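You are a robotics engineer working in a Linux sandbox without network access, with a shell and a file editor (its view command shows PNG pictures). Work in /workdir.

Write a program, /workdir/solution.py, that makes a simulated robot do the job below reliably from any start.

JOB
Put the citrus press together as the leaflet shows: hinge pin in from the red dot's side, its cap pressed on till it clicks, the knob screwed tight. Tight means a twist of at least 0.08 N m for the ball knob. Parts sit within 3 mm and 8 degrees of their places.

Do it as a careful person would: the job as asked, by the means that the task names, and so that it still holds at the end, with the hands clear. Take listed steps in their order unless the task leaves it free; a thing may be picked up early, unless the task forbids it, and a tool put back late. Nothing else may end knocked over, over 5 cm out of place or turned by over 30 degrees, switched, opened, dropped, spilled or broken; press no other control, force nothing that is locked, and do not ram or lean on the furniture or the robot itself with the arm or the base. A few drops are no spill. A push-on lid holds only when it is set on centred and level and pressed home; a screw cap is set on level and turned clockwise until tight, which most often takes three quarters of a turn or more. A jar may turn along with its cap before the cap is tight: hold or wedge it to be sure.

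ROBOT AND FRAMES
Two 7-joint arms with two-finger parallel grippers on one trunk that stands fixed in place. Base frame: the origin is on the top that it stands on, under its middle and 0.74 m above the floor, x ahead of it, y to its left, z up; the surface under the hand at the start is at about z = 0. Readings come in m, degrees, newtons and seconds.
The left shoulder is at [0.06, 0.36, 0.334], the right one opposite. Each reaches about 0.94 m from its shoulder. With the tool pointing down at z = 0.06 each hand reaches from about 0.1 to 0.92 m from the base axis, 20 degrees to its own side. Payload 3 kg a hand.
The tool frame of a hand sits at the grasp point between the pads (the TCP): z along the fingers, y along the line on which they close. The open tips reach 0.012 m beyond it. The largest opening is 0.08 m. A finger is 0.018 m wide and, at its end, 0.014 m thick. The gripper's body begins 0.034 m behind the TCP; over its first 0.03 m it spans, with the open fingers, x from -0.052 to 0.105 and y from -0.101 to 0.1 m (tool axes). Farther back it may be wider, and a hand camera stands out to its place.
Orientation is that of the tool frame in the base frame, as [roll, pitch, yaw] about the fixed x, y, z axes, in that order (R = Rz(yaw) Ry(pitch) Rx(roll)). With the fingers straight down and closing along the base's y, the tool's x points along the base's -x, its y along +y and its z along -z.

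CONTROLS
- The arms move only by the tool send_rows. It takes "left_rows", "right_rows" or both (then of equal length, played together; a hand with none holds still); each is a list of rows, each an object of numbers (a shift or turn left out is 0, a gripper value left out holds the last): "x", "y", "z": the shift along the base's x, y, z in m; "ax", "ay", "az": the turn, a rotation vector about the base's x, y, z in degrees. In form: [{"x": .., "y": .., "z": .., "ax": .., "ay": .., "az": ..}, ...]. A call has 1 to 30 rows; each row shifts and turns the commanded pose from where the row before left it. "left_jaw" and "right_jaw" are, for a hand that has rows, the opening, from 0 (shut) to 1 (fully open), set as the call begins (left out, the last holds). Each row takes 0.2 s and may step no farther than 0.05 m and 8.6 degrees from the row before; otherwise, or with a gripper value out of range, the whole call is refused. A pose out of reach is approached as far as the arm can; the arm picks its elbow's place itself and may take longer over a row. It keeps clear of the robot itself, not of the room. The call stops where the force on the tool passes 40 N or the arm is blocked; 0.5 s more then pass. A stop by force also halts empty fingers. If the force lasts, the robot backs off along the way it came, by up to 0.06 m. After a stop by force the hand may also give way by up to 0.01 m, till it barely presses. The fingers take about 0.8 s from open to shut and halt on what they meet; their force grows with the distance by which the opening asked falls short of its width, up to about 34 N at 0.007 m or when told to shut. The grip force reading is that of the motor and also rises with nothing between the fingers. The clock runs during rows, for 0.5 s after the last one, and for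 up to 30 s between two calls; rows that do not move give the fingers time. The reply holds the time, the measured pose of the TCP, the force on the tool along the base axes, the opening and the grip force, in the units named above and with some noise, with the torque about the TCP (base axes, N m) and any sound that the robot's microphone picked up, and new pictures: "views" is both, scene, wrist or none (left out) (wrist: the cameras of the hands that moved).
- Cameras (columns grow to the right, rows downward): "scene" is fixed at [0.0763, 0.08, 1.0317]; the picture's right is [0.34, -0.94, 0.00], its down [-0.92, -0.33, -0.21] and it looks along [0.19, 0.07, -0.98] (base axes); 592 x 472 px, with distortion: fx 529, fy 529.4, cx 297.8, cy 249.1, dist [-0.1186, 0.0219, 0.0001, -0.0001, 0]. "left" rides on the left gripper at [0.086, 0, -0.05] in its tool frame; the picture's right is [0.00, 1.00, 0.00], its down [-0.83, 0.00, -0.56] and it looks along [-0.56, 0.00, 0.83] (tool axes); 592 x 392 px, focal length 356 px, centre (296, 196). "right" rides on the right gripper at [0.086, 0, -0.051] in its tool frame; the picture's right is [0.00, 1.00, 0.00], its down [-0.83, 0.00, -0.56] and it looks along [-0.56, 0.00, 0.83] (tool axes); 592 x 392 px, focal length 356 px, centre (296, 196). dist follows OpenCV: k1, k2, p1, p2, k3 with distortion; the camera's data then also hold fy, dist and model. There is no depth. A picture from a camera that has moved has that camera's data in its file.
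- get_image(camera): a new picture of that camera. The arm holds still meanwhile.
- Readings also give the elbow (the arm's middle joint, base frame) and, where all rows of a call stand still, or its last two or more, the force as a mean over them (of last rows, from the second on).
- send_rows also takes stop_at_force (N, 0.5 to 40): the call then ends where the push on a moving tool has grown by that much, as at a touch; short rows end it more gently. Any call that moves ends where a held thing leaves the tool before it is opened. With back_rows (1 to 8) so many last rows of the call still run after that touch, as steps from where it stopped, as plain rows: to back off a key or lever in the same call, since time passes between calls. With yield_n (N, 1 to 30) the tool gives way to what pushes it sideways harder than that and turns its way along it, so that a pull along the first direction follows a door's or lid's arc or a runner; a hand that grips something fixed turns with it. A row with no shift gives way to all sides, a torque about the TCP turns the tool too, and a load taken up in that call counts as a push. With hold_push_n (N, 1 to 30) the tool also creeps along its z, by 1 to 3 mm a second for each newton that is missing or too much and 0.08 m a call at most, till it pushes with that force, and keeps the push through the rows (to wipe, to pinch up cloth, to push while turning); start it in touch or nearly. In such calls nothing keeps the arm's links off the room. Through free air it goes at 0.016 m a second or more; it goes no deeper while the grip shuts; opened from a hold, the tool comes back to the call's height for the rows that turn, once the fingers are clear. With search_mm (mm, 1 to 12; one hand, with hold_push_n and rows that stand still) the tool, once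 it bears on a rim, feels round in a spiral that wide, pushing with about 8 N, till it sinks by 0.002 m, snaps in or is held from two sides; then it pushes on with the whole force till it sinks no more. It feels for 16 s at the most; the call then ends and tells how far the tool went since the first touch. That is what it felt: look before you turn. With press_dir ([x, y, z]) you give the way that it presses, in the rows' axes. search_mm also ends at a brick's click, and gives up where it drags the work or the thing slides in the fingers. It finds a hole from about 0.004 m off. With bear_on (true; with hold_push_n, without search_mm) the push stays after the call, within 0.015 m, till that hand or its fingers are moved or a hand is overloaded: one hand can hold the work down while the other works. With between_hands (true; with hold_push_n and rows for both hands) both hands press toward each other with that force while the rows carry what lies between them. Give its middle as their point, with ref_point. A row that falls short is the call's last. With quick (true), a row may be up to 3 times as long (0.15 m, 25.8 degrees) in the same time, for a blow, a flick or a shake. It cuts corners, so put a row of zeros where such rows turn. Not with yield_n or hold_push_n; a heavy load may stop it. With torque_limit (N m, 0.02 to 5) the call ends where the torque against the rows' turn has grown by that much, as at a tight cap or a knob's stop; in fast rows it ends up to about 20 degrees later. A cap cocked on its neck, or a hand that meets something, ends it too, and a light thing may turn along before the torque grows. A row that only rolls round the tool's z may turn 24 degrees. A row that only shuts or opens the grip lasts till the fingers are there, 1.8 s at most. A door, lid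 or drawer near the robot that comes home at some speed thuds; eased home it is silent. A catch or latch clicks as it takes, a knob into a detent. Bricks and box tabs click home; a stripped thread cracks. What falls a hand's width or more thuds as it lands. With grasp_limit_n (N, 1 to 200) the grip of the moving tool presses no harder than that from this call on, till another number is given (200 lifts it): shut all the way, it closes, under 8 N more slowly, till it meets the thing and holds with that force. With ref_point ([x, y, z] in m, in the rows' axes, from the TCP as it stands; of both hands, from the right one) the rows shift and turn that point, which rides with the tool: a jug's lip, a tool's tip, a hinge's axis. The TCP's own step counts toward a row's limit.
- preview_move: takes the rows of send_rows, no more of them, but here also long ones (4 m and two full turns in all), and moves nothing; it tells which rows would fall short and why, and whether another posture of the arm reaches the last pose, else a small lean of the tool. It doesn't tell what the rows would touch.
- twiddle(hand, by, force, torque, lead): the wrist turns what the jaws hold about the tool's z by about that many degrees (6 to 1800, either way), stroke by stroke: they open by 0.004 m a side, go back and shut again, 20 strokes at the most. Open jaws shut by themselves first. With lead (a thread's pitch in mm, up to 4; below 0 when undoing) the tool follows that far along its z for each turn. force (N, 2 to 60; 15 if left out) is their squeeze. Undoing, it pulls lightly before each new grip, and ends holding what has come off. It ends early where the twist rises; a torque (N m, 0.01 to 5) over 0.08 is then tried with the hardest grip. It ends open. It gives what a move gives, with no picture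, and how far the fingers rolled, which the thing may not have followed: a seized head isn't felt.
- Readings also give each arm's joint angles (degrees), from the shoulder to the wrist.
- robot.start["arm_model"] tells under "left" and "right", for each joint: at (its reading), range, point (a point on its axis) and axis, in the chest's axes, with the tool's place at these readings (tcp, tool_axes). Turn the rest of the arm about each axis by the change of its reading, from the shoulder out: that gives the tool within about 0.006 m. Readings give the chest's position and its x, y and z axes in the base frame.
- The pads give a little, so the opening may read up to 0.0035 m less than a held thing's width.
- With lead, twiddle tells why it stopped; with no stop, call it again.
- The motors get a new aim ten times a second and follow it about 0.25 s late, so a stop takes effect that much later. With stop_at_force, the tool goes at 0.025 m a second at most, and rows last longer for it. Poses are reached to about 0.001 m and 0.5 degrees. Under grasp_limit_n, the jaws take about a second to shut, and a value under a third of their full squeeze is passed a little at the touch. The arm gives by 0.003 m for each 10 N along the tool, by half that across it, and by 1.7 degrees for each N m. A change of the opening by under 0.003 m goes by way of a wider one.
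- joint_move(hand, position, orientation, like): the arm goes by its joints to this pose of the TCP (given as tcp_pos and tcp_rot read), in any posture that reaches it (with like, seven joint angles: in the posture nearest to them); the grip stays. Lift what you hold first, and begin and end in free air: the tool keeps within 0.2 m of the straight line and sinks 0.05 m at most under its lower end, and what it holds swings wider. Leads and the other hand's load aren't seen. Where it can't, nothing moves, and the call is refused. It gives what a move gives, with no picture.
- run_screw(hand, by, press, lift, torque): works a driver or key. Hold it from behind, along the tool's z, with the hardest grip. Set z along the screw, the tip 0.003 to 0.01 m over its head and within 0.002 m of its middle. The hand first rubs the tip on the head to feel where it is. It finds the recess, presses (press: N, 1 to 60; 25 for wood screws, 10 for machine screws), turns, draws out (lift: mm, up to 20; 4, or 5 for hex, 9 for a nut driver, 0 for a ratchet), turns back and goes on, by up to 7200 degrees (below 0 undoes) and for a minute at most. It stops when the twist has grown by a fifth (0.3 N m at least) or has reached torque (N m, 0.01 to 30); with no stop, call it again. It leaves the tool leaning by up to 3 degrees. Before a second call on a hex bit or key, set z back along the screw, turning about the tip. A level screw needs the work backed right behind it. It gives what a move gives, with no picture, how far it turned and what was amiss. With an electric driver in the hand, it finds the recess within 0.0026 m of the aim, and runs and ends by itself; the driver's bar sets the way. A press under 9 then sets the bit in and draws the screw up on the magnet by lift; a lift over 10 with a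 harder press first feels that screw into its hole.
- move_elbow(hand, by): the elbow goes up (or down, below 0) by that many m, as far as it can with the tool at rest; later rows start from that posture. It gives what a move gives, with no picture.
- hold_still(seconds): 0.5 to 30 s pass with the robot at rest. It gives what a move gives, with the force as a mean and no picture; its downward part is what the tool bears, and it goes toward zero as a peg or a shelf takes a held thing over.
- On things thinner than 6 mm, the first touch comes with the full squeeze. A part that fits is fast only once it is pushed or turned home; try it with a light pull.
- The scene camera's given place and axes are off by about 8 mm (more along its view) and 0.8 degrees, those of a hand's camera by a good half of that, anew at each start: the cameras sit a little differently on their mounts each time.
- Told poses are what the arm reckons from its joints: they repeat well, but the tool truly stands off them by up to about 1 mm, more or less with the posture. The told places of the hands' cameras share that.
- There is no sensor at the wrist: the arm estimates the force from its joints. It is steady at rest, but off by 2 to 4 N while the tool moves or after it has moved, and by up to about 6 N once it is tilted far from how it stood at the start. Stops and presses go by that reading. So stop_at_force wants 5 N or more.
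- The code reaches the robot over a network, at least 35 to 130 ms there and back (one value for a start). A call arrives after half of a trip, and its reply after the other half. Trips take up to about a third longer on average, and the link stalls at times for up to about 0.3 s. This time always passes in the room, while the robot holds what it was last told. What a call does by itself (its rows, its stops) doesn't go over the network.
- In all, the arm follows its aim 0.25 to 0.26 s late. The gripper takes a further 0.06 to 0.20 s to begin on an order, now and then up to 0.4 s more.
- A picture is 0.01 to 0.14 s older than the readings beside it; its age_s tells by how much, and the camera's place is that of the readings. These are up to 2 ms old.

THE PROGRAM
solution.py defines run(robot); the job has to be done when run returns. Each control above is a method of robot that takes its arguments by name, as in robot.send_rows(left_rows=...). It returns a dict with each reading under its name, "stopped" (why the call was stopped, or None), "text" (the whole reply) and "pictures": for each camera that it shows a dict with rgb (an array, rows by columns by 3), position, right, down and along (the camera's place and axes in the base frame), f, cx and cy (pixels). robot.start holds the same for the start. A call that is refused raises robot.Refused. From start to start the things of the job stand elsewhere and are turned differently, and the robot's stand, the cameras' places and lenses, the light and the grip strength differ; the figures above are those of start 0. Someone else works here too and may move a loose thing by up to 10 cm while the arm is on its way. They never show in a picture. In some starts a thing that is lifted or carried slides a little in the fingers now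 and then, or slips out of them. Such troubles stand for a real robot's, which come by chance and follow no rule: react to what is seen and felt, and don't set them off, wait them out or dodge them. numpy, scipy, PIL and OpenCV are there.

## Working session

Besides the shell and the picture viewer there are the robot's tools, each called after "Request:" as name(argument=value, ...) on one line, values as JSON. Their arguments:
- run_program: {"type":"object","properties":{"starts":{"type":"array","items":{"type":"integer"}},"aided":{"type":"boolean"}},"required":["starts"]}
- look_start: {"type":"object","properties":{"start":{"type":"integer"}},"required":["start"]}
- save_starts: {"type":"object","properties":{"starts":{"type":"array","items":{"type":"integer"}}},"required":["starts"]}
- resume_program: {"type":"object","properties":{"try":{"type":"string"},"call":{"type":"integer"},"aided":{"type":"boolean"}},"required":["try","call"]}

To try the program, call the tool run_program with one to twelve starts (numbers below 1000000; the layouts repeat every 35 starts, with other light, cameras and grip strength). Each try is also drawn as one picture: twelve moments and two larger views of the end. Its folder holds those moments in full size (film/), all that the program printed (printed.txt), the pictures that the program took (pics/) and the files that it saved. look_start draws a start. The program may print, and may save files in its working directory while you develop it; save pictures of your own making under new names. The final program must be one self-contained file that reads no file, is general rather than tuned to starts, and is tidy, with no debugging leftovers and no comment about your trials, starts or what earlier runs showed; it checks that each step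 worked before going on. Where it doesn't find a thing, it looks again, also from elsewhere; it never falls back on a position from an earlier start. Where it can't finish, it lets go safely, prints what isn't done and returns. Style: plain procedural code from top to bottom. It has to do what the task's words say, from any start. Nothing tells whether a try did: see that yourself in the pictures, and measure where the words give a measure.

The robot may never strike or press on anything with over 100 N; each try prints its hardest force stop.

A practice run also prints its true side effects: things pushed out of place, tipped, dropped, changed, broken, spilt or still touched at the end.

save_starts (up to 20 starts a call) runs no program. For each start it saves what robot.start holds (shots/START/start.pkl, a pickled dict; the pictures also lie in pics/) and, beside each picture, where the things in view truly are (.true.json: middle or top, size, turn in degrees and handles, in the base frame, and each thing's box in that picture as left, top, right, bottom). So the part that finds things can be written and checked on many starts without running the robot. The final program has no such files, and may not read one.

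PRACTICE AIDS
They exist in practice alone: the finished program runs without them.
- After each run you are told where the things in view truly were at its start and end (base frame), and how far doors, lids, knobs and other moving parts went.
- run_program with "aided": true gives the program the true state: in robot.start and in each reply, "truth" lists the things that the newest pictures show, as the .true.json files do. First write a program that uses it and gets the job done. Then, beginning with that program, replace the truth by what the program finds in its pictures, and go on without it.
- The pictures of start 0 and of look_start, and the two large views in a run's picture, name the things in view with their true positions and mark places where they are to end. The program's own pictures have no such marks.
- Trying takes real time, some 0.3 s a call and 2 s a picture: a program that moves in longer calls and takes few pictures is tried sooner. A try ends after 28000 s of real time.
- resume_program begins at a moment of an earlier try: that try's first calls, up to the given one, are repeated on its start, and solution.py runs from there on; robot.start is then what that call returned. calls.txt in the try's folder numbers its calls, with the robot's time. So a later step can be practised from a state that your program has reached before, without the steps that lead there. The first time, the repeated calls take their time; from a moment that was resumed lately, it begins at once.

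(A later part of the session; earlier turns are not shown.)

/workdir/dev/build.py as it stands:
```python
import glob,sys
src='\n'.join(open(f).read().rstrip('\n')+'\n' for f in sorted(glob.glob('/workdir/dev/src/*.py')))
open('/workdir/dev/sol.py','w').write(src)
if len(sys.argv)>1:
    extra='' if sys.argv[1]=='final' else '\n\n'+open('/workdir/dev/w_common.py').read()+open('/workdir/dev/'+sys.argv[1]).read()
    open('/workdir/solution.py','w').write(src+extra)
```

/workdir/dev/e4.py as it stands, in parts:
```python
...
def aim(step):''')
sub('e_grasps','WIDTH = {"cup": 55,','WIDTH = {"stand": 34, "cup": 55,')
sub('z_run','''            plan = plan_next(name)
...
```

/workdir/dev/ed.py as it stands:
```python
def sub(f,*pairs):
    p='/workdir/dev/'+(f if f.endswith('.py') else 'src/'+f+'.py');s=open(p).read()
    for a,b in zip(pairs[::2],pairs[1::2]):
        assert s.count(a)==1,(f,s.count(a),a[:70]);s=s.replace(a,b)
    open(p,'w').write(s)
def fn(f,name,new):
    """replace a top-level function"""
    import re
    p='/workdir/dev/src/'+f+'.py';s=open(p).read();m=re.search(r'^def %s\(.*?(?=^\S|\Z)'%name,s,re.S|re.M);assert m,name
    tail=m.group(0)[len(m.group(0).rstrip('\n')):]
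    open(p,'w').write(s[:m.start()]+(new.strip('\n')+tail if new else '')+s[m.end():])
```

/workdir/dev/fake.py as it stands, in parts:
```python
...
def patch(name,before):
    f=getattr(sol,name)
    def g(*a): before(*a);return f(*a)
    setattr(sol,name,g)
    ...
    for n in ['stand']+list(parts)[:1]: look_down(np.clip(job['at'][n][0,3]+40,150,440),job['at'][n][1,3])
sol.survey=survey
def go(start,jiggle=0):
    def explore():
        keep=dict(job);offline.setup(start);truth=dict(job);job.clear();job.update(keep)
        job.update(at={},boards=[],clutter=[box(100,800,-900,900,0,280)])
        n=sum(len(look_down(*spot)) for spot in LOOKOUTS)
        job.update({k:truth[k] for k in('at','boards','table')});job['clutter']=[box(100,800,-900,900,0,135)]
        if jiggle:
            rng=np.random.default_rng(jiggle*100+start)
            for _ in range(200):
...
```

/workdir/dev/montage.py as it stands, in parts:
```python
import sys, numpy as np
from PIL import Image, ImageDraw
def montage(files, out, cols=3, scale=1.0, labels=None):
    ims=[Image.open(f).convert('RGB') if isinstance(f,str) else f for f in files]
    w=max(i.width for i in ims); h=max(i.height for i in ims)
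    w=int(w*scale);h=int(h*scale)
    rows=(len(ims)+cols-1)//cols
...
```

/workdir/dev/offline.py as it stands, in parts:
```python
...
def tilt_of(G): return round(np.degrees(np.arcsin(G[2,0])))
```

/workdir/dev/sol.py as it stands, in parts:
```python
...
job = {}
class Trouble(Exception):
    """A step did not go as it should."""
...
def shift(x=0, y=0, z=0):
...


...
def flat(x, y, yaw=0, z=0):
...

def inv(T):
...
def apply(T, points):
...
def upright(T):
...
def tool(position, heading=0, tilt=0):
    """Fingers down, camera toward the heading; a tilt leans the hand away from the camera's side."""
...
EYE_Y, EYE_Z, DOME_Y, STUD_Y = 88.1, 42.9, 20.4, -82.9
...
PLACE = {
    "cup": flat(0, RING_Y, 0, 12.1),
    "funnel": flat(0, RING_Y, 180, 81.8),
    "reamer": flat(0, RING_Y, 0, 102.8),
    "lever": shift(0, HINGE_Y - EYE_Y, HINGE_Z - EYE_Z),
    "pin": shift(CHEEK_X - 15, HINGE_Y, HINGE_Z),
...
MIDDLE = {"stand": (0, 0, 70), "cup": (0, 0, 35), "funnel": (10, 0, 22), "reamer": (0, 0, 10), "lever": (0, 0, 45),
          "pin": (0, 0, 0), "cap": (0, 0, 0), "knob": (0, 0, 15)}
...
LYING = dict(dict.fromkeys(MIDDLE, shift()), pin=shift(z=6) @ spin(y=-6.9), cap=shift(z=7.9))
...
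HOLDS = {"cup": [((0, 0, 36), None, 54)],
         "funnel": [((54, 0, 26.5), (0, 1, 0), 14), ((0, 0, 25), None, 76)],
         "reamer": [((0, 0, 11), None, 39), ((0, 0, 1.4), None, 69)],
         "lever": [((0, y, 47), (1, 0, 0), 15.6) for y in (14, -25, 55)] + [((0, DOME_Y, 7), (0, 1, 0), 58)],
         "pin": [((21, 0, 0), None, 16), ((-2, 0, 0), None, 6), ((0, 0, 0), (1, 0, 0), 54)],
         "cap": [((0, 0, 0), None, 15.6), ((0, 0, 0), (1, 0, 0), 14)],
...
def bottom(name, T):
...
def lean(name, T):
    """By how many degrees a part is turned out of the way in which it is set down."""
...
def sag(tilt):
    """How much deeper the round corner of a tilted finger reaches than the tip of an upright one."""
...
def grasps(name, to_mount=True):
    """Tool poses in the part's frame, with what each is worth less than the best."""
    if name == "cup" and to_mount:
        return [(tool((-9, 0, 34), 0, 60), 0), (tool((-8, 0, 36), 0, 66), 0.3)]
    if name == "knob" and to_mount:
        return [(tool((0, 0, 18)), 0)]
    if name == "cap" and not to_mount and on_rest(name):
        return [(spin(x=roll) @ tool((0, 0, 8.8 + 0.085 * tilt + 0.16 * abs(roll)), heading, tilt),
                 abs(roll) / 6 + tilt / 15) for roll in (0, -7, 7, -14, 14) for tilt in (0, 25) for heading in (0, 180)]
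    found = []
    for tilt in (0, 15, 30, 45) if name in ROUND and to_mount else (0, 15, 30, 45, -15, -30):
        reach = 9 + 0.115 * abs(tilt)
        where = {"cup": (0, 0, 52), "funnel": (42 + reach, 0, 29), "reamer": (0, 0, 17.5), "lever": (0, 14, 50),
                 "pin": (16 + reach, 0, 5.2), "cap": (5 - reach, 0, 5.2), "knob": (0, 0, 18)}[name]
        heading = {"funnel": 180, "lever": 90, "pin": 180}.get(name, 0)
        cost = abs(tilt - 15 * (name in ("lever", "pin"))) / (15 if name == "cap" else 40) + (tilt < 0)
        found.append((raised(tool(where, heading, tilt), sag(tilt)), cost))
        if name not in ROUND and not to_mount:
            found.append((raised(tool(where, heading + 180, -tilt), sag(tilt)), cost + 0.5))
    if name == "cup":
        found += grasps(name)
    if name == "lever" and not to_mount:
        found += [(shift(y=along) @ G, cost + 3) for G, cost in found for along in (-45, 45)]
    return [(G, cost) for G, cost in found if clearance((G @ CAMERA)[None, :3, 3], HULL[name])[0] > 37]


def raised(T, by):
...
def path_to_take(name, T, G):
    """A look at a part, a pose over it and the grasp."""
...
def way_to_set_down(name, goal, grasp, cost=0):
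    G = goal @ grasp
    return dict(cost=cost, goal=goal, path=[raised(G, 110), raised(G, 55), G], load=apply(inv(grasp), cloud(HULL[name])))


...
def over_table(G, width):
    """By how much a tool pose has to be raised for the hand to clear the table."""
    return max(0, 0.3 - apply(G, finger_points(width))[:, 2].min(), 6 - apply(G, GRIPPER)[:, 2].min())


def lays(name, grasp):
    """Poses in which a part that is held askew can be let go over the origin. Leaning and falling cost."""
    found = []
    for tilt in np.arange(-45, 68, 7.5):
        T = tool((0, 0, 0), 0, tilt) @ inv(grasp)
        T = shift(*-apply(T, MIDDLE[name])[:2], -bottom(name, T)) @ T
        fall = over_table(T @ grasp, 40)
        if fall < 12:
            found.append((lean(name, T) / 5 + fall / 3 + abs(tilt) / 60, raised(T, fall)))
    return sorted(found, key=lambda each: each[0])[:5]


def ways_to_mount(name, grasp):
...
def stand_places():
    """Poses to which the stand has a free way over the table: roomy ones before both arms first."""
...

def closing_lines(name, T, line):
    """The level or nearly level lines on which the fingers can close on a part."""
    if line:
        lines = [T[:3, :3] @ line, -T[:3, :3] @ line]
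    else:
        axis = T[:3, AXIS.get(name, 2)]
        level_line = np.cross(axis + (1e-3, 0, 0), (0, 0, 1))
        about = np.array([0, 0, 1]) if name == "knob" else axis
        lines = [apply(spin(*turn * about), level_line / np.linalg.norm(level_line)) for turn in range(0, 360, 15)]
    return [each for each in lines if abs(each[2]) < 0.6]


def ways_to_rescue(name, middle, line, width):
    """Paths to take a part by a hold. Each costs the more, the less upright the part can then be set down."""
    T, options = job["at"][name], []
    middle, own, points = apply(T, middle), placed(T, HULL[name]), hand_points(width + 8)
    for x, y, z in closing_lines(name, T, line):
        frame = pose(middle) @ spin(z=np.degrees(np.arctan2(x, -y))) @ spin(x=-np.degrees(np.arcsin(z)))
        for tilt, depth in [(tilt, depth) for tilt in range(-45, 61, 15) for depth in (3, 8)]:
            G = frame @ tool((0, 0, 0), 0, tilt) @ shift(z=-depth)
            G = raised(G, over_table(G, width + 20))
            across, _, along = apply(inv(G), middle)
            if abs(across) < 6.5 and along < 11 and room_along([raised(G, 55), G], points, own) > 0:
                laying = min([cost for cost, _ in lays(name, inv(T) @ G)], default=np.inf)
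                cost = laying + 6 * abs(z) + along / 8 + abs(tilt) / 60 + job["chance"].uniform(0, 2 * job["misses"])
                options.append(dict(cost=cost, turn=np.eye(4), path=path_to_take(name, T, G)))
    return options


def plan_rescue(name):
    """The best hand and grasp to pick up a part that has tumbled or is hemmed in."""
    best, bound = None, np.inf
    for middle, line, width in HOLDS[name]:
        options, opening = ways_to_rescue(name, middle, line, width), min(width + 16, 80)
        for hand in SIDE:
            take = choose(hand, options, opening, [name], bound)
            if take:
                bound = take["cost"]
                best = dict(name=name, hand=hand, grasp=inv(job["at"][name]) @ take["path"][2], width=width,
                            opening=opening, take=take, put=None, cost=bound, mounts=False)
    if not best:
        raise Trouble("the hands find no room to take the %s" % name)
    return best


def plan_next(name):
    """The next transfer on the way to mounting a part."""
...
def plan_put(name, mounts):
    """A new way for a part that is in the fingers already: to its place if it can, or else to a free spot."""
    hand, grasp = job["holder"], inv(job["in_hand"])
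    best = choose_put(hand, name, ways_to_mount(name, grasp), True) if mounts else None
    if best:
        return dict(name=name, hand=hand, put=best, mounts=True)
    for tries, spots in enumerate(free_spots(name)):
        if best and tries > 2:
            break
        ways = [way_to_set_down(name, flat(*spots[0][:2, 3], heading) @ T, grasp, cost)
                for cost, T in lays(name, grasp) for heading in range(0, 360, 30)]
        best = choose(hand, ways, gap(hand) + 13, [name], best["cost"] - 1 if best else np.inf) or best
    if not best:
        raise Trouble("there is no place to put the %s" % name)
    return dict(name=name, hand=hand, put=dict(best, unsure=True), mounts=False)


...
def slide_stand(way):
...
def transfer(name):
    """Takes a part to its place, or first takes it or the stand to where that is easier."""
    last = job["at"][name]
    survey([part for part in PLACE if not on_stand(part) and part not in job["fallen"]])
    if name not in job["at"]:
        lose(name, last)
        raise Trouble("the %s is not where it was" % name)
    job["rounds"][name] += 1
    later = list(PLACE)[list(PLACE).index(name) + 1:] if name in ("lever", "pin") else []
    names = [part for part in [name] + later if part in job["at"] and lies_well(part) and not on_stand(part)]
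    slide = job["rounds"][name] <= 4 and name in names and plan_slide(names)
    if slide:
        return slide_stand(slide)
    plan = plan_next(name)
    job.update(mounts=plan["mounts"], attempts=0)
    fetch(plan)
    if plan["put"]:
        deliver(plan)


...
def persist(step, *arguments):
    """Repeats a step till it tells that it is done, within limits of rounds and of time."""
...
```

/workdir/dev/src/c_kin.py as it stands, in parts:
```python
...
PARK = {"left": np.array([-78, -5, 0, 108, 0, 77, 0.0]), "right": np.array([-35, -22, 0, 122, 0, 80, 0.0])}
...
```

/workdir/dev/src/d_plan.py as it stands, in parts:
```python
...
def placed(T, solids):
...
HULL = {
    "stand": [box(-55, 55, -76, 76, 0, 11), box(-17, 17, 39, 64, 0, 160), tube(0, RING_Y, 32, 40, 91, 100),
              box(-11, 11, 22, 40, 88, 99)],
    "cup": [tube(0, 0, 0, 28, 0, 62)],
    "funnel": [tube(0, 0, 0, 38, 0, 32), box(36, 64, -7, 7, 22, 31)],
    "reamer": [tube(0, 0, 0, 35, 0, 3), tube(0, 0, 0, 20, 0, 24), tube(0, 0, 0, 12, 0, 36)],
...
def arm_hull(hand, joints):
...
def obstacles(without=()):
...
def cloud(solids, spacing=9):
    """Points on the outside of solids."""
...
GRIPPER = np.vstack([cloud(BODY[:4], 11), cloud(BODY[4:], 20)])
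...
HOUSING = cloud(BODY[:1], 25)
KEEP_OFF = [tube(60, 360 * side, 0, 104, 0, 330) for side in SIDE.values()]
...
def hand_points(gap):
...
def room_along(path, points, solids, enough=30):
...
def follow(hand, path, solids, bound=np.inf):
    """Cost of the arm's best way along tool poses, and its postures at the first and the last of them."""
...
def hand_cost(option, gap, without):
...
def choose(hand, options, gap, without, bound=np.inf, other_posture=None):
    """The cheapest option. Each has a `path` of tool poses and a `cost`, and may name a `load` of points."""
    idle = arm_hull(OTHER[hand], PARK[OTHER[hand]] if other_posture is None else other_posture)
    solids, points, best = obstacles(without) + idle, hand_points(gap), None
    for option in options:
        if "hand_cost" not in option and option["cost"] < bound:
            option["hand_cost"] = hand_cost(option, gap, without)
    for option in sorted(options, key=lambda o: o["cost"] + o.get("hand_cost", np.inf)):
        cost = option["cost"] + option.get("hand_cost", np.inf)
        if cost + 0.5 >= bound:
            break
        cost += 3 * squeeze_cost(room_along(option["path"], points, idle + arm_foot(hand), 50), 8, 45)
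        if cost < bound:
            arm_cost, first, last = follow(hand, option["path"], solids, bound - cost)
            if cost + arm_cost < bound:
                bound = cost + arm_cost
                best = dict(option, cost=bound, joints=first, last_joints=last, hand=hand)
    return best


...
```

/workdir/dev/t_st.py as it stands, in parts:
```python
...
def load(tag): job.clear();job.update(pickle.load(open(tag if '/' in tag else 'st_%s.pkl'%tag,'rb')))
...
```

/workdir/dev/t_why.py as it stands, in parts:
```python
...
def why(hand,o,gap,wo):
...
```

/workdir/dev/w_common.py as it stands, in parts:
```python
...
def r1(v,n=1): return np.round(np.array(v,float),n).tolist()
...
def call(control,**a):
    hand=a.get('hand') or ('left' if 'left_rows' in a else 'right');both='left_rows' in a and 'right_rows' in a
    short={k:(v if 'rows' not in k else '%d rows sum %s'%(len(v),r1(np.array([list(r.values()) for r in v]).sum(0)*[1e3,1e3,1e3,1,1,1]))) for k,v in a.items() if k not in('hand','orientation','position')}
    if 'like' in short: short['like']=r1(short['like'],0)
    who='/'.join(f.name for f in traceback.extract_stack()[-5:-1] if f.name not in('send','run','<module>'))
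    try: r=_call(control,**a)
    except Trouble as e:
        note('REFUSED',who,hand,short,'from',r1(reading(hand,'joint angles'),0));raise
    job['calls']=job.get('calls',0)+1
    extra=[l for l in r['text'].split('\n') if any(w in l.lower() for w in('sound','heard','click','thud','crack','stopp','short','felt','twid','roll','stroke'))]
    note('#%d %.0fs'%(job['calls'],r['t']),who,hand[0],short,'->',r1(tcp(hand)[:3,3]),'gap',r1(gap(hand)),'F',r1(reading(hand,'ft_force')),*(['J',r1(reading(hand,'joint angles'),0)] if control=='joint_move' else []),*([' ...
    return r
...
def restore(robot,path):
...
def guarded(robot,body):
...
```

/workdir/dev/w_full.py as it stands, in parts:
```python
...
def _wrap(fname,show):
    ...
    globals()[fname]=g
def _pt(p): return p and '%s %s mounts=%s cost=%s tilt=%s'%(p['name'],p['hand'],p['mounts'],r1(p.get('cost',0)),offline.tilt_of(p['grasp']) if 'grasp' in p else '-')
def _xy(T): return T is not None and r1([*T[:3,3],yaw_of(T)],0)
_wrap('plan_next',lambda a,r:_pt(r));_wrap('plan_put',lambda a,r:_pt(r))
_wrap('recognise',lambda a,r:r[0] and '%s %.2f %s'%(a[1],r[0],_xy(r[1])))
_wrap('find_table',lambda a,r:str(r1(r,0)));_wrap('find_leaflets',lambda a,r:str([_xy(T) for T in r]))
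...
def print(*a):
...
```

```bash
cd /workdir/dev; sleep 120; cat f1.txt f2.txt
```

```text
 0 SLIDEr0[-60, 30, -60] cup:l60/6 fun:r0/6 rea:l0/1 lev:l15/3 pin:l15/4 CAP:r0/5 cap:r15/5 kno:l0/1 hops 125 jump 34s
 1 CUP:r45/5 cup:l60/5 FUN:l15/4 fun:r0/4 rea:r0/1 lev:r30/5 pin:l0/3 CAP:r0/5 cap:l15/5 KNO:r30/1 kno:r0/1 hops 179 jump 54s
 2 SLIDEl0[0, 120, 30] cup:l60/6 fun:l30/4 rea:l0/3 SLIDEl0[-30, 0, -90] lev:l0/7 pin:r15/7 CAP:r0/7 cap:l15/7 KNO:l45/7 kno:l0/7 hops 157 jump 87s
 3 CUP:l45/5 cup:l60/5 fun:l15/6 rea:r15/1 LEV:l-15/1 lev:r15/1 pin:l45/7 CAP:r0/6 cap:r30/6 kno:l0/1 hops 161 jump 44s
 4 views 5 [3, 2] cup:l60/6 fun:l45/2 rea:r45/8 SLIDEl0[-30, 30, -60] lev:l45/4 pin:l0/4 CAP:r0/6 cap:l15/6 kno:l0/10 hops 126 jump 46s
 5 SLIDEr0[30, -90, 60] CUP:r-30/7 cup:l60/7 fun:l30/2 rea:r0/1 SLIDEr0[120, 90, -60] lev:r30/3 pin:r0/7 CAP:l0/8 cap:r30/8 kno:l0/1 hops 210 jump 58s
 6 CUP:r30/6 cup:l60/6 FUN:l0/9 fun:r0/9 rea:r0/1 lev:r0/2 pin:l0/3 CAP:l0/5 cap:l15/5 kno:r0/4 hops 154 jump 41s
 7 CUP:r45/7 cup:l60/7 fun:r0/7 rea:l0/1 lev:r15/4 pin:l0/3 CAP:l0/4 cap:l15/4 kno:r0/4 hops 143 jump 29s
 8 CUP:r-30/6 cup:l60/6 fun:r0/3 rea:r0/1 LEV:r15/2 lev:r15/2 pin:l0/3 CAP:l0/5 cap:l15/5 kno:r0/1 hops 171 jump 42s
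 9 cup:l60/5 fun:l15/5 rea:r0/1 LEV:r15/2 lev:r15/2 pin:l45/5 CAP:r0/4 cap:l15/4 kno:l0/3 hops 151 jump 32s
10 cup:l60/9 fun:r0/6 rea:r0/1 lev:r0/3 SLIDEr0[0, 0, -60] pin:l0/3 CAP:l0/4 cap:l15/4 kno:r0/1 hops 148 jump 28s
11 CUP:r45/5 cup:l60/5 fun:r15/6 rea:r30/1 lev:r0/2 pin:r15/6 CAP:l0/6 cap:r30/6 kno:l0/1 hops 153 jump 39s
12 cup:l60/6 fun:r15/5 rea:r0/1 SLIDEr0[120, 30, -60] LEV:r0/1 lev:l15/1 pin:r0/4 CAP:l0/6 cap:r30/6 kno:l0/1 hops 157 jump 86s
14 CUP:r45/5 cup:l60/5 SLIDEr0[0, -30, 60] fun:r0/4 rea:r0/1 lev:r0/3 pin:l15/3 CAP:l0/4 cap:l0/4 kno:l0/1 hops 158 jump 29s
18 CUP:r15/7 cup:l60/7 fun:r0/4 rea:l0/1 lev:r15/2 pin:l0/3 CAP:l0/5 cap:l0/5 kno:r0/1 hops 152 jump 68s
19 CUP:r-30/5 cup:l60/5 SLIDEl0[-30, -60, -30] fun:l30/6 rea:r0/2 SLIDEl0[-30, 30, 90] lev:l45/4 SLIDEl60[30, 30, -30] pin:l15/3 CAP:r0/5 cap:l0/5 kno:r0/3 hops 171 jump 46s
20 cup:l60/7 fun:l0/7 rea:r0/1 LEV:r15/1 lev:r15/1 pin:l0/3 CAP:l0/5 cap:l15/5 kno:r0/1 hops 150 jump 26s
21 cup:l60/5 fun:l0/9 rea:l0/1 SLIDEr0[-60, 0, 60] lev:r0/2 pin:l15/4 CAP:l0/4 cap:r15/4 kno:r0/3 hops 143 jump 35s
22 cup:l60/6 fun:l30/8 rea:r15/2 lev:l30/7 pin:l0/3 CAP:r0/5 cap:l15/5 kno:r0/6 hops 132 jump 17s
23 CUP:l-15/6 cup:r60/6 fun:l15/3 rea:l15/2 SLIDEr0[60, 30, 90] lev:r15/2 pin:l0/3 CAP:l0/6 cap:l30/6 KNO:r30/1 kno:r0/1 hops 177 jump 76s
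24 cup:l60/5 fun:l15/2 rea:r0/1 SLIDEr0[-90, 150, 90] lev:l45/8 pin:r0/4 CAP:r0/5 cap:r15/5 kno:r0/2 hops 151 jump 36s
25 cup:l60/5 fun:l0/5 rea:l0/1 lev:r15/2 pin:r0/4 CAP:l25/4 cap:l0/4 KNO:r30/2 kno:r0/2 hops 145 jump 59s
26 cup:l60/7 fun:l0/7 rea:r0/1 lev:r30/3 pin:l0/3 CAP:l0/4 cap:l15/4 KNO:r-30/1 kno:r0/1 hops 147 jump 36s
27 cup:l60/5 fun:l45/4 rea:l45/7 SLIDEr0[-60, -180, 90] lev:l0/4 pin:l15/4 SLIDEl60[0, -60, 0] CAP:l25/6 cap:r15/6 kno:r0/1 hops 152 jump 38s
28 cup:l60/5 fun:l0/3 rea:l0/1 lev:r15/2 SLIDEr0[-60, 0, -60] pin:l0/3 CAP:r0/5 cap:l15/5 kno:r0/1 hops 143 jump 29s
29 cup:l60/6 fun:l30/4 rea:r0/1 lev:r0/3 pin:r0/3 CAP:l24/6 cap:r30/6 kno:l0/1 hops 126 jump 36s
30 SLIDEr0[0, -30, -90] cup:l60/5 fun:l15/3 rea:l0/1 SLIDEl0[0, -60, -90] lev:r0/2 pin:l30/5 CAP:r25/4 cap:l15/4 kno:r0/2 hops 139 jump 32s
31 cup:l60/6 fun:r0/3 rea:r0/1 LEV:r15/1 lev:r15/1 pin:l0/3 CAP:l0/4 cap:l15/4 kno:r0/1 hops 140 jump 30s
32 SLIDEr0[-30, 0, -90] cup:l60/6 SLIDEr0[0, 0, -90] fun:r0/3 rea:r0/1 [the hands find no room to take the lever.] [the hands find no room to take the lever.] hops 98 jump 52s
33 cup:l60/7 fun:l15/7 REA:r-30/2 rea:r30/2 SLIDEl0[30, -120, -90] lev:l0/3 pin:r15/4 SLIDEl60[-30, 150, 30] CAP:r0/5 cap:l15/5 kno:l0/3 hops 162 jump 81s
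```

```bash
cd /workdir/dev; sleep 45; tail -n3 f1.txt; tail -n1 f2.txt; cat t_why.py t_st.py offline.py; ls ../shots/32/pics ../shots/32
```

```text
12 cup:l60/6 fun:r15/5 rea:r0/1 SLIDEr0[120, 30, -60] LEV:r0/1 lev:l15/1 pin:r0/4 CAP:l0/6 cap:r30/6 kno:l0/1 hops 157 jump 86s
14 CUP:r45/5 cup:l60/5 SLIDEr0[0, -30, 60] fun:r0/4 rea:r0/1 lev:r0/3 pin:l15/3 CAP:l0/4 cap:l0/4 kno:l0/1 hops 158 jump 29s
15 SLIDEr0[-90, 0, 0] CUP:r15/6 cup:l60/6 fun:l0/3 rea:l15/1 LEV:r0/1 lev:l15/1 pin:r0/4 CAP:l0/5 cap:r15/5 kno:r0/1 hops 164 jump 78s
34 cup:l60/5 fun:l30/7 rea:l30/1 SLIDEl0[-90, -90, -30] lev:l0/6 pin:r0/4 CAP:r0/6 cap:r30/6 kno:l0/1 hops 160 jump 52s
from offline import *
import sys
def why(hand,o,gap,wo):
    idle=arm_hull(OTHER[hand],PARK[OTHER[hand]]);path=o['path'];ob=obstacles(wo)
    names=['table']+['mast']*3+['board']*len(job['boards'])+['clutter']*len(job['clutter'])+[n for n in job['at'] if n not in wo for _ in HULL[n]]
    r=[room_along(path,GRIPPER,[s]) for s in ob];rf=[room_along(path,finger_points(gap),[s]) for s in ob[1:]]
    c=follow(hand,path,ob+idle)
    return '%s body %.0f %s | fingers %.0f %s | idle %.0f | arm %.1f'%(hand,min(r),names[np.argmin(r)],min(rf),names[1+np.argmin(rf)],room_along(path,hand_points(gap),idle+arm_foot(hand),50),c[0])
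if __name__=='__main__':
  for a in sys.argv[1:]:
    s,name=a.split(':');setup(int(s))
    for n in PLACE:
        if n==name: break
        del job['at'][n]
    del job['at']['stand'];print(a,np.round(job['at'][name][:3,3]),round(yaw_of(job['at'][name])))
    for g,c in grasps(name,False):
        for o in ways_to_take(name,job['at'][name],g):
            print('  tilt',tilt_of(g),*[why(h,o,OPENING[name],[name]) for h in SIDE],sep='   ')
import sys,pickle
from t_why import *
from t_arm import explain
import t_lay
from montage import montage
def load(tag): job.clear();job.update(pickle.load(open(tag if '/' in tag else 'st_%s.pkl'%tag,'rb')))
if __name__=='__main__':
    ims=[]
    for tag in sys.argv[1:]:
        load(tag);name=[n for n in PLACE if n not in job['mounted']][0];ims.append(t_lay.picture(k=.5))
        print(tag,name,{n:(round(least_cost(n,False,30),1),round(least_cost(n,True,30),1)) for n in [name]+['cap','knob']*(name=='pin')},np.round(job['at']['stand'][:2,3]),round(yaw_of(job['at']['stand'])),np.round(job['at'][name][:3,3]))
        P=list(stand_places());print('  places',len(P),'with a way',sum(bool(way_to_slide(g)) for g in P[:20]))
    montage(ims,'m1.png',3,1,sys.argv[1:])
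from sol import *
import layouts
NAME={'green press stand':'stand','juice cup':'cup','juice funnel':'funnel','reamer cone':'reamer','press lever':'lever','hinge pin':'pin','pin cap':'cap','ball knob':'knob','pin rest':'rest','citrus press leaflet':'leaflet'}
def from_truth(things):
    at={};T={NAME[t['name']]:t for t in things if t['name'] in NAME}
    for n,t in T.items():
        x,y,z=np.array(t['centre'])*1e3;yaw=t['yaw']
        if n=='funnel': at[n]=flat(x,y,yaw)@shift(-13)
        elif n=='pin': at[n]=flat(x,y,yaw-11,z)
        elif n=='cap': at[n]=flat(x,y,yaw-157,z)
        elif n=='leaflet': at[n]=flat(x,y,yaw+90)@shift(-96.5)
        else: at[n]=flat(x,y,yaw)
    if 'rest' not in at and 'pin' in at: at['rest']=at['pin']@shift(-17.6,0,-20)
    return at
def setup(s):
    job.clear();job['at']=from_truth(layouts.truth(s).values());job['clutter']=[]
    if 'reamer' not in job['at']: job['at']['reamer']=flat(420,280)
    job['mounted']=['stand'];job['fallen']={};job['checked']=[];job['fast']=[]
    L=job['at'].pop('leaflet');job['boards']=leaflet_hull(L)+leaflet_hull(shift(L[0,3],L[1,3]-550));job['set down']=[];job['shunned']={h:[] for h in SIDE};job.update(held=None,holder=None)
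    job['table']=(-400,max(440,max(T[1,3] for T in job['at'].values())+50))
def tilt_of(G): return round(np.degrees(np.arcsin(G[2,0])))
../shots/32:
pics
start.pkl

../shots/32/pics:
000_left.json
000_left.png
000_left.true.json
000_right.json
000_right.png
000_right.true.json
000_scene.json
000_scene.png
000_scene.true.json
```

View /workdir/shots/32/pics/000_scene.png

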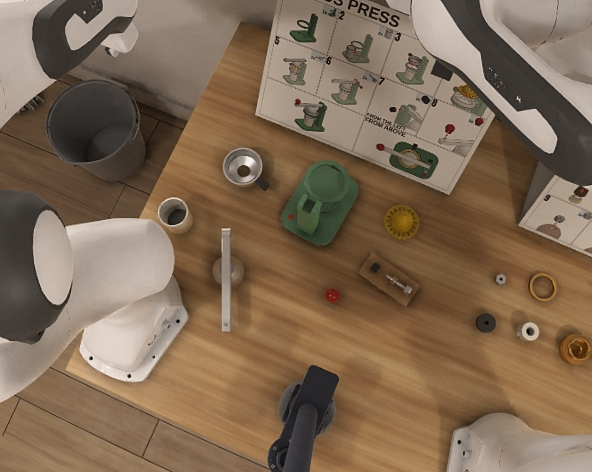

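```bash
cd /workdir/dev; python3 t_why.py 32:lever 2>&1 | head -20; python3 t_st.py 32_0
```

```text
32:lever [153. 224.   0.] -65
  tilt   0   left body 30 table | fingers 30 mast | idle -1 | arm inf   right body 30 table | fingers 30 mast | idle -1 | arm inf
  tilt   0   left body 30 table | fingers 30 mast | idle -1 | arm inf   right body 30 table | fingers 30 mast | idle -1 | arm inf
  tilt   15   left body 30 table | fingers 30 mast | idle -1 | arm inf   right body 30 table | fingers 30 mast | idle -1 | arm inf
  tilt   30   left body 30 table | fingers 30 mast | idle -1 | arm inf   right body 30 table | fingers 30 mast | idle -1 | arm inf
  tilt   45   left body 30 table | fingers 30 mast | idle -1 | arm inf   right body 30 table | fingers 30 mast | idle -1 | arm inf
  tilt   15   left body 30 table | fingers 30 mast | idle -1 | arm inf   right body 30 table | fingers 30 mast | idle -1 | arm inf
  tilt   30   left body 30 table | fingers 30 mast | idle 5 | arm inf   right body 30 table | fingers 30 mast | idle -1 | arm 1.9
  tilt   0   left body 30 table | fingers 30 mast | idle -1 | arm inf   right body 30 table | fingers 30 mast | idle -1 | arm inf
  tilt   0   left body 30 table | fingers 30 mast | idle 4 | arm inf   right body 30 table | fingers 30 mast | idle -1 | arm inf
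  tilt   0   left body 30 table | fingers 30 mast | idle -1 | arm inf   right body 30 table | fingers 30 mast | idle -1 | arm inf
  tilt   0   left body 30 table | fingers 30 mast | idle -1 | arm inf   right body 30 table | fingers 30 mast | idle -1 | arm inf
  tilt   15   left body 30 table | fingers 30 mast | idle -1 | arm inf   right body 30 table | fingers 30 mast | idle -1 | arm inf
  tilt   15   left body 30 table | fingers 30 mast | idle -1 | arm inf   right body 30 table | fingers 30 mast | idle -1 | arm inf
  tilt   -15   left body 30 table | fingers 30 mast | idle -1 | arm inf   right body 30 table | fingers 30 mast | idle -1 | arm inf
  tilt   30   left body 30 table | fingers 30 mast | idle -1 | arm inf   right body 30 table | fingers 30 mast | idle -1 | arm inf
  tilt   30   left body 30 table | fingers 30 mast | idle -1 | arm inf   right body 30 table | fingers 30 mast | idle -1 | arm inf
  tilt   45   left body 30 table | fingers 30 mast | idle -1 | arm inf   right body 30 table | fingers 30 mast | idle -1 | arm inf
  tilt   45   left body 30 table | fingers 30 mast | idle -1 | arm inf   right body 30 table | fingers 30 mast | idle -1 | arm inf
  tilt   -15   left body 30 table | fingers 30 mast | idle 29 | arm inf   right body 30 table | fingers 30 mast | idle -1 | arm 2.6
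32_0 lever {'lever': (30, np.float64(2.8))} [332. 124.] -96 [153. 224.   0.]
  places 28 with a way 20
```

```bash
cd /workdir/dev; cat > /tmp/t1.py <<'E'
import sys;sys.path.insert(0,'/workdir/dev')
from t_st import *
load('32_0');T=job['at']['lever'];job['misses']=0
for y in (55,70,85,-60):
  for heading in (90,270):
    for tilt in (-45,-30,0,30,45,60):
        G=T@raised(tool((0,y,50),heading,tilt),sag(tilt));p=path_to_take('lever',T,G)
        idle=arm_hull('left',PARK['left']);r=[[round(room_along([P],hand_points(32),[s],50)) for s in idle] for P in p]
        own=room_along(p[1:],hand_points(24),placed(T,HULL['lever']))
        a=follow('right',p,obstacles(['lever'])+idle)[0];b=follow('left',p,obstacles(['lever'])+arm_hull('right',PARK['right']))[0]
        if min(r[2])>0: print(y,heading,tilt,[(min(x),int(np.argmin(x))) for x in r],'own %.0f keep %.0f hand %.1f arm r %.1f l %.1f'%(own,room_along(p,HOUSING,KEEP_OFF),hand_cost(dict(path=p),32,['lever']),a,b))
E
python3 /tmp/t1.py
```

```text
55 90 -45 [(50, 0), (42, 0), (42, 0)] own 4 keep 6 hand inf arm r 1.3 l 4.5
55 90 -30 [(22, 4), (17, 4), (34, 0)] own 4 keep -1 hand inf arm r 1.4 l inf
55 90 0 [(-1, 4), (7, 4), (19, 0)] own 4 keep -1 hand inf arm r inf l inf
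55 270 0 [(-1, 0), (16, 4), (19, 0)] own 4 keep -1 hand inf arm r inf l inf
55 270 30 [(-1, 4), (34, 0), (34, 0)] own 4 keep -1 hand inf arm r 1.9 l inf
55 270 45 [(33, 4), (42, 0), (42, 0)] own 4 keep 6 hand inf arm r 1.2 l 4.8
55 270 60 [(50, 0), (50, 0), (45, 2)] own 0 keep 14 hand inf arm r 4.6 l 1.4
70 90 -45 [(50, 0), (50, 0), (50, 0)] own 4 keep 19 hand inf arm r 1.2 l 3.6
70 90 -30 [(22, 4), (23, 4), (46, 0)] own 4 keep 10 hand 4.6 arm r 1.4 l inf
70 90 0 [(-1, 4), (6, 4), (30, 0)] own 4 keep -1 hand inf arm r inf l inf
70 270 0 [(-1, 0), (20, 4), (30, 0)] own 4 keep -1 hand inf arm r inf l inf
70 270 30 [(-1, 4), (46, 0), (46, 0)] own 4 keep -1 hand inf arm r 1.9 l inf
70 270 45 [(33, 4), (50, 0), (50, 0)] own 4 keep 14 hand inf arm r 1.2 l 4.8
70 270 60 [(50, 0), (50, 0), (50, 0)] own 4 keep 27 hand inf arm r 4.6 l 1.1
85 90 -45 [(50, 0), (50, 0), (50, 0)] own 4 keep 30 hand inf arm r 1.1 l 2.8
85 90 -30 [(22, 4), (31, 4), (50, 0)] own 4 keep 23 hand inf arm r 1.4 l inf
85 90 0 [(-1, 4), (7, 4), (39, 0)] own 4 keep -1 hand inf arm r inf l inf
85 90 30 [(-1, 0), (4, 0), (4, 0)] own 4 keep -1 hand inf arm r inf l inf
85 270 -30 [(19, 0), (4, 0), (4, 0)] own -1 keep -1 hand inf arm r inf l inf
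85 270 0 [(-1, 0), (25, 4), (42, 0)] own 4 keep -1 hand inf arm r inf l inf
85 270 30 [(-1, 4), (50, 0), (50, 0)] own 4 keep -1 hand inf arm r 1.9 l inf
85 270 45 [(33, 4), (50, 0), (50, 0)] own 4 keep 14 hand inf arm r 1.1 l 4.8
85 270 60 [(50, 0), (50, 0), (50, 0)] own 4 keep 30 hand inf arm r inf l 0.8
```

```bash
cd /workdir/dev; cat > /tmp/e2.py <<'E'
import sys; sys.path.insert(0,'/workdir/dev')
from ed import *
sub('e_grasps','for y in (14, -25, 55)]','for y in (14, -25, -55, 50, 72)]',
'''    if name == "lever" and not to_mount:
        found += [(shift(y=along) @ G, cost + 3) for G, cost in found for along in (-45, 45)]
''','',
'''    return dict(cost=cost, goal=goal, path=[raised(G, 110), raised(G, 55), G], load=apply(inv(grasp), cloud(HULL[name])))''',
'''    return dict(cost=cost, goal=goal, path=[raised(G, 110), raised(G, 55), G],
                load=apply(inv(grasp), cloud(HULL[name])))''',
'''         "lever": [((0, y, 47), (1, 0, 0), 15.6) for y in (14, -25, -55, 50, 72)] + [((0, DOME_Y, 7), (0, 1, 0), 58)],''',
'''         "lever": [*[((0, y, 47), (1, 0, 0), 15.6) for y in (14, -25, -55, 50, 72)], ((0, DOME_Y, 7), (0, 1, 0), 58)],''')
sub('w_common.py',"if control=='joint_move' else []","if control=='joint_move' or 'glide' in who else []")
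sub('w_full.py',"_wrap('recognise'","""_wrap('study',lambda a,r:'%s %s from %s'%(a[0],r,_xy(a[1])));_wrap('judge',lambda a,r:'%s %.2f %s lean %s bottom %s'%(a[1],r[0],_xy(r[1]),r[0] and r1(lean(a[1],r[1])),r[0] and r1(bottom(a[1],r[1]))))
_wrap('search',lambda a,r:len(a[3])>1 and '%s %.2f %s'%(a[1],r[0][0],_xy(r[0][1])))
_wrap('plan_rescue',lambda a,r:'width %s tool %s'%(r['width'],r1(r['take']['path'][2][:3,2],2)))
_wrap('way_to_set_down',lambda a,r:None)
_wrap('recognise'""","""def _pt(p): return p and '%s %s mounts=%s cost=%s tilt=%s'%(p['name'],p['hand'],p['mounts'],r1(p.get('cost',0)),offline.tilt_of(p['grasp']) if 'grasp' in p else '-')""",
"""def _pt(p): return p and '%s %s mounts=%s cost=%s tilt=%s'%(p['name'],p['hand'],p['mounts'],r1(p.get('cost',0)),offline.tilt_of(p['grasp']) if 'grasp' in p else 'lean %.0f cost %.1f'%(lean(p['name'],p['put']['goal']),p['put']['cost']))""")
sub('w_full.py',"_wrap('way_to_set_down',lambda a,r:None)\n","")
E
python3 /tmp/e2.py; cat > mkres.sh <<'E'
#!/bin/bash
# mkres.sh RUN CALL [last part]
cat w_full.py > w_res.py
cat >> w_res.py <<F
def _resume(robot):
    restore(robot,'/workdir/runs/$1/cp_$2.pkl')
    for n in PLACE:
        if n not in job['checked']: persist(advance,n)
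        if n=='${3:-knob}': break
    if n=='knob': persist(withdraw)
    print('resumed part done',job['checked'])
def run(robot): guarded(robot,_resume)
F
python3 build.py w_res.py
E
chmod +x mkres.sh; ./mkres.sh 041_start27 192 lever; python3 t_names.py | tail -2; python3 fake.py 32
```

```text
unused {'run', '_'}
long lines []
32 SLIDEr0[-30, 0, -90] cup:l60/6 SLIDEr0[0, 0, -90] fun:r0/3 rea:r0/1 [the hands find no room to take the lever.] [the hands find no room to take the lever.] hops 98 jump 56s
```

Request:
resume_program(try="041_start27", call=192)

```text
start 27: the program ran to its end; ended at 1491 s after 546 calls; force stops 0; side effects: none; picture: runs/043_start27/film.png
truly, at the start (base frame, m): green press stand middle [0.38, 0.349, 0.08], turned -95.0 degrees; juice cup middle [0.105, 0.519, 0.031], turned -165.0 degrees; juice funnel middle [0.443, 0.615, 0.016], turned 95.0 degrees; reamer cone middle [0.228, 0.448, 0.018], turned -42.0 degrees; press lever middle [0.41, 0.489, 0.031], turned -74.0 degrees; hinge pin middle [0.463, 0.163, 0.02], turned -69.0 degrees; pin cap middle [0.454, 0.214, 0.02], turned 77.0 degrees; ball knob middle [0.184, 0.188, 0.015], turned 68.0 degrees; salt mill leaflet middle [0.624, -0.21, 0.133], turned -90.0 degrees; hexagon drive nut middle [0.41, 0.0, 0.007], turned -80.0 degrees; pin rest middle [0.46, 0.18, 0.01], turned -80.0 degrees; brass band middle [0.43, -0.085, 0.004], turned -90.0 degrees; citrus press leaflet middle [0.626, 0.392, 0.133], turned -92.0 degrees; guide bush middle [0.32, 0.0, 0.009], turned -90.0 degrees; burr ring middle [0.335, -0.08, 0.014], turned -55.0 degrees
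truly, at the end (base frame, m): green press stand middle [0.38, 0.349, 0.08], turned -95.0 degrees; juice cup middle [0.364, 0.351, 0.043], turned 20.0 degrees; juice funnel middle [0.366, 0.364, 0.098], turned 85.0 degrees; reamer cone middle [0.364, 0.351, 0.121], turned 66.0 degrees; press lever middle [0.325, 0.519, 0.019], turned 52.0 degrees; ball knob middle [0.184, 0.188, 0.015], turned 68.0 degrees; citrus press leaflet middle [0.633, 0.39, 0.133], turned -93.0 degrees
#502 ~left hand was stopped: stopped in row 12 (left hand): the held thing left the tool; the commanded pose is now
#738 FAILED Trouble('a step failed too often') persist:2205 < _resume:2325 < guarded:2276
#738 real 1172 s, cpu 191 s
```

```bash
cd /workdir/dev; grep -n ">>\|PRINT\|== adv" ../runs/043_start27/log.txt | grep -v recognise | cut -c1-200 | head -70
```

```text
1:== advance lever checkpoint 192
8:  >> search lever 0.77 [471.0, 615.0, 39.0, -126.0] cpu 3
23:  >> judge lever 0.69 [470.0, 615.0, 37.0, -127.0] lean 126.1 bottom -0.4 cpu 10
24:  >> study lever True from [471.0, 615.0, 39.0, -126.0] cpu 10
25:== advance lever checkpoint 205
33:  >> plan_rescue width 58 tool [0.31, 0.39, -0.87] cpu 0
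34:  >> plan_next lever left mounts=False cost=12.4 tilt=84 cpu 0
55:== advance lever checkpoint 223
56:  >> plan_put lever left mounts=False cost=0.0 tilt=lean 51 cost 11.3 cpu 1
76:== advance lever checkpoint 239
83:  >> search lever 0.79 [385.0, 531.0, 39.0, -111.0] cpu 3
98:  >> judge lever 0.71 [383.0, 531.0, 37.0, -111.0] lean 125.7 bottom -0.5 cpu 10
99:  >> study lever True from [385.0, 531.0, 39.0, -111.0] cpu 10
100:== advance lever checkpoint 252
108:  >> plan_rescue width 58 tool [0.01, -0.0, -1.0] cpu 0
109:  >> plan_next lever left mounts=False cost=18.2 tilt=54 cpu 0
131:== advance lever checkpoint 271
132:  >> plan_put lever left mounts=False cost=0.0 tilt=lean 71 cost 15.9 cpu 1
153:== advance lever checkpoint 288
161:  >> search lever 0.72 [388.0, 552.0, 39.0, -84.0] cpu 3
177:  >> judge lever 0.67 [387.0, 552.0, 38.0, -85.0] lean 126.1 bottom 0.1 cpu 10
178:  >> study lever True from [388.0, 552.0, 39.0, -84.0] cpu 10
179:== advance lever checkpoint 303
187:  >> plan_rescue width 58 tool [-0.04, 0.5, -0.87] cpu 0
188:  >> plan_next lever left mounts=False cost=15.2 tilt=-84 cpu 0
207:== advance lever checkpoint 319
208:  >> plan_put lever left mounts=False cost=0.0 tilt=lean 57 cost 12.6 cpu 0
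222:== advance lever checkpoint 329
230:  >> search lever 0.82 [391.0, 544.0, 39.0, -142.0] cpu 3
244:  >> judge lever 0.69 [390.0, 544.0, 37.0, -143.0] lean 126.0 bottom -0.1 cpu 9
245:  >> study lever True from [391.0, 544.0, 39.0, -142.0] cpu 10
246:== advance lever checkpoint 342
254:  >> plan_rescue width 58 tool [0.21, 0.15, -0.97] cpu 1
255:  >> plan_next lever left mounts=False cost=18.1 tilt=69 cpu 1
276:== advance lever checkpoint 360
277:  >> plan_put lever left mounts=False cost=0.0 tilt=lean 55 cost 13.0 cpu 1
300:== advance lever checkpoint 379
307:  >> search lever 0.74 [391.0, 545.0, 39.0, -84.0] cpu 4
323:  >> judge lever 0.69 [389.0, 544.0, 38.0, -85.0] lean 125.9 bottom 0.3 cpu 9
324:  >> study lever True from [391.0, 545.0, 39.0, -84.0] cpu 9
325:== advance lever checkpoint 393
333:  >> plan_rescue width 58 tool [-0.04, 0.5, -0.87] cpu 0
334:  >> plan_next lever left mounts=False cost=15.4 tilt=-84 cpu 0
353:== advance lever checkpoint 409
354:  >> plan_put lever left mounts=False cost=0.0 tilt=lean 58 cost 12.8 cpu 0
367:== advance lever checkpoint 418
375:  >> search lever 0.82 [393.0, 542.0, 39.0, -144.0] cpu 3
389:  >> judge lever 0.68 [393.0, 542.0, 38.0, -145.0] lean 126.0 bottom 0.9 cpu 9
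390:  >> study lever True from [393.0, 542.0, 39.0, -144.0] cpu 10
391:== advance lever checkpoint 431
399:  >> plan_rescue width 58 tool [0.22, 0.14, -0.97] cpu 1
400:  >> plan_next lever left mounts=False cost=18.1 tilt=69 cpu 1
421:== advance lever checkpoint 449
422:  >> plan_put lever left mounts=False cost=0.0 tilt=lean 55 cost 12.4 cpu 1
445:== advance lever checkpoint 468
452:  >> search lever 0.69 [400.0, 454.0, 39.0, -88.0] cpu 4
469:  >> judge lever 0.68 [399.0, 453.0, 37.0, -86.0] lean 125.6 bottom 0.3 cpu 10
470:  >> study lever True from [400.0, 454.0, 39.0, -88.0] cpu 10
471:== advance lever checkpoint 483
479:  >> plan_rescue width 58 tool [0.05, -0.86, -0.5] cpu 0
480:  >> plan_next lever left mounts=False cost=10.4 tilt=-66 cpu 0
499:== advance lever checkpoint 499
500:  >> plan_put lever left mounts=False cost=0.0 tilt=lean 35 cost 7.8 cpu 0
504:PRINT Trying again, since the left hand was stopped: stopped in row 12 (left hand): the held thing left the tool; the commanded pose is now the measured one.
506:== advance lever checkpoint 503
514:  >> search lever 0.77 [336.0, 513.0, 39.0, 76.0] cpu 4
530:  >> judge lever 0.70 [336.0, 513.0, 37.0, 77.0] lean 125.9 bottom -0.5 cpu 10
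531:  >> study lever True from [336.0, 513.0, 39.0, 76.0] cpu 11
532:== advance lever checkpoint 518
540:  >> plan_rescue width 58 tool [-0.08, -0.25, -0.97] cpu 0
```

```bash
cd /workdir/dev; cat > /tmp/e3.py <<'E'
import sys; sys.path.insert(0,'/workdir/dev')
from ed import *
fn('e_grasps','lays','''
def lays(name, grasp):
    """Poses in which a part that is held askew can be let go over the origin. A small lean rights itself."""
    found = []
    for tilt in range(-45, 66, 5):
        T = tool((0, 0, 0), 0, tilt) @ inv(grasp)
        T = shift(*-apply(T, MIDDLE[name])[:2], -bottom(name, T)) @ T
        fall = over_table(T @ grasp, 40)
        if fall < 14:
            found.append((lean(name, T) / 5 + 12 * (lean(name, T) > 28) + fall / 4 + abs(tilt) / 60, raised(T, fall)))
    return sorted(found, key=lambda each: each[0])[:5]
''')
sub('e_grasps','for tilt in range(-45, 61, 15) for depth in (3, 8)]','for tilt in (-42, -30, 0, 15, 30, 45, 60, 70) for depth in (3, 8)]',
'''        ways = [way_to_set_down(name, flat(*spots[0][:2, 3], heading) @ T, grasp, cost)
''','''        ways = [way_to_set_down(name, flat(*spots[0][:2, 3], heading) @ T, grasp, cost + job["chance"].uniform(0, 2))
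''','6 - apply(G, GRIPPER)','5 - apply(G, GRIPPER)')
E
python3 /tmp/e3.py; python3 build.py; cat > /tmp/t2.py <<'E'
import sys;sys.path.insert(0,'/workdir/dev')
from t_st import *
import time
for c in (205,252,303,342,483):
    load('/workdir/runs/043_start27/cp_%d.pkl'%c);t0=time.time()
    p=plan_rescue('lever');L=lays('lever',p['grasp'])[0]
    print(c,p['hand'],round(p['cost'],1),np.round(np.degrees(np.arcsin(p['take']['path'][2][2,0]))),'lean',round(lean('lever',L[1])),'fall',round(bottom('lever',L[1])),round(time.time()-t0))
o=ways_to_rescue('lever',*HOLDS['lever'][-1])
for x in o: print(round(x['cost'],1),np.round(np.degrees(np.arcsin(x['path'][2][2,0]))),np.round(x['path'][2][2,3]),hand_cost(x,74,['lever']))
load('32_0');job['misses']=0;T=job['at']['lever']
for h in HOLDS['lever']:
  for x in ways_to_rescue('lever',*h):
    c=hand_cost(x,32,['lever'])
    if c<99: print(h[0],round(x['cost'],1),np.round(np.degrees(np.arcsin(x['path'][2][2,0]))),c,why('right',x,32,['lever']))
E
python3 /tmp/t2.py
```

```text
205 left 14.5 -42.0 lean 24 fall 9 0
252 left 29.8 0.0 lean 66 fall 1 0
303 left 26.7 30.0 lean 56 fall 0 0
342 left 30.4 0.0 lean 66 fall 1 0
483 left 10.7 70.0 lean 21 fall 2 0
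39.5 -42.0 36.0 inf
40.0 -42.0 39.0 inf
36.8 -30.0 36.0 inf
37.4 -30.0 40.0 inf
30.4 0.0 36.0 inf
30.9 0.0 41.0 inf
27.6 15.0 36.0 inf
28.1 15.0 41.0 inf
25.3 30.0 36.0 0.9576366595640289
25.4 30.0 40.0 0.1298043702107917
22.9 45.0 35.0 0.0
23.2 45.0 39.0 0.0
10.1 60.0 34.0 1.4004628905388503
9.8 60.0 37.0 0.6828070286708735
7.7 70.0 42.0 2.4693877551020407
10.0 -42.0 36.0 2.4693877551020407
9.9 -42.0 39.0 1.419652431248439
22.1 -30.0 36.0 6.712719751868449e-06
22.6 -30.0 40.0 0.0
26.8 0.0 36.0 inf
27.2 0.0 41.0 inf
29.9 15.0 36.0 inf
30.4 15.0 41.0 inf
33.2 30.0 36.0 inf
33.7 30.0 40.0 inf
36.4 45.0 35.0 inf
36.8 45.0 39.0 inf
39.6 60.0 34.0 inf
39.9 60.0 37.0 inf
40.1 70.0 42.0 inf
```

```bash
cd /workdir/dev; cat > /tmp/e4.py <<'E'
import sys; sys.path.insert(0,'/workdir/dev')
from ed import *
sub('e_grasps','''    if not best:
        raise Trouble("the hands find no room to take the %s" % name)
    return best
''','''    return best
''','''def closing_lines(''','''def plan_clearing(name):
    """A way to slide the stand away from a part that it hems in."""
    def distance(T):
        return np.linalg.norm((T - job["at"][name])[:2, 3])

    near = distance(job["at"]["stand"])
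    for way in map(way_to_slide, [T for T in stand_places() if near < 300 and distance(T) > near + 50]):
        if way:
            return way
    raise Trouble("the hands find no room to take the %s" % name)


def closing_lines(''')
sub('z_run','''    if slide:
        return slide_stand(slide)
    plan = plan_next(name)
''','''    plan = None if slide else plan_next(name)
    if not plan:
        return slide_stand(slide or plan_clearing(name))
''')
sub('fake.py',"sol.survey=survey","""sol.survey=survey
def hunt(name):
    job['at'][name]=LAST[0]
sol.hunt=hunt;LAST=[0];patch('lose',lambda n,T:LAST.__setitem__(0,upright(T)@LYING[n]))
_confirm=sol.confirm
def confirm(name,*a):
    if name in job['fallen']: raise Trouble('x')
    return _confirm(name,*a)
sol.confirm=confirm""")
sub('w_full.py',"_wrap('plan_rescue',lambda a,r:'width","_wrap('plan_clearing',lambda a,r:str(_xy(r['goal'])));_wrap('plan_rescue',lambda a,r:r and 'width")
E
python3 /tmp/e4.py; ./mkres.sh 041_start28 91 reamer;  python3 fake.py 32
```

```text
32 SLIDEr0[-30, 0, -90] cup:l60/6 SLIDEr0[0, 0, -90] fun:r0/3 rea:r0/1 SLIDEr0[30, -60, -60] LEV:l60/3 lev:r30/3 pin:l0/3 CAP:l25/5 cap:l0/5 kno:r0/1 hops 184 jump 60s
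```

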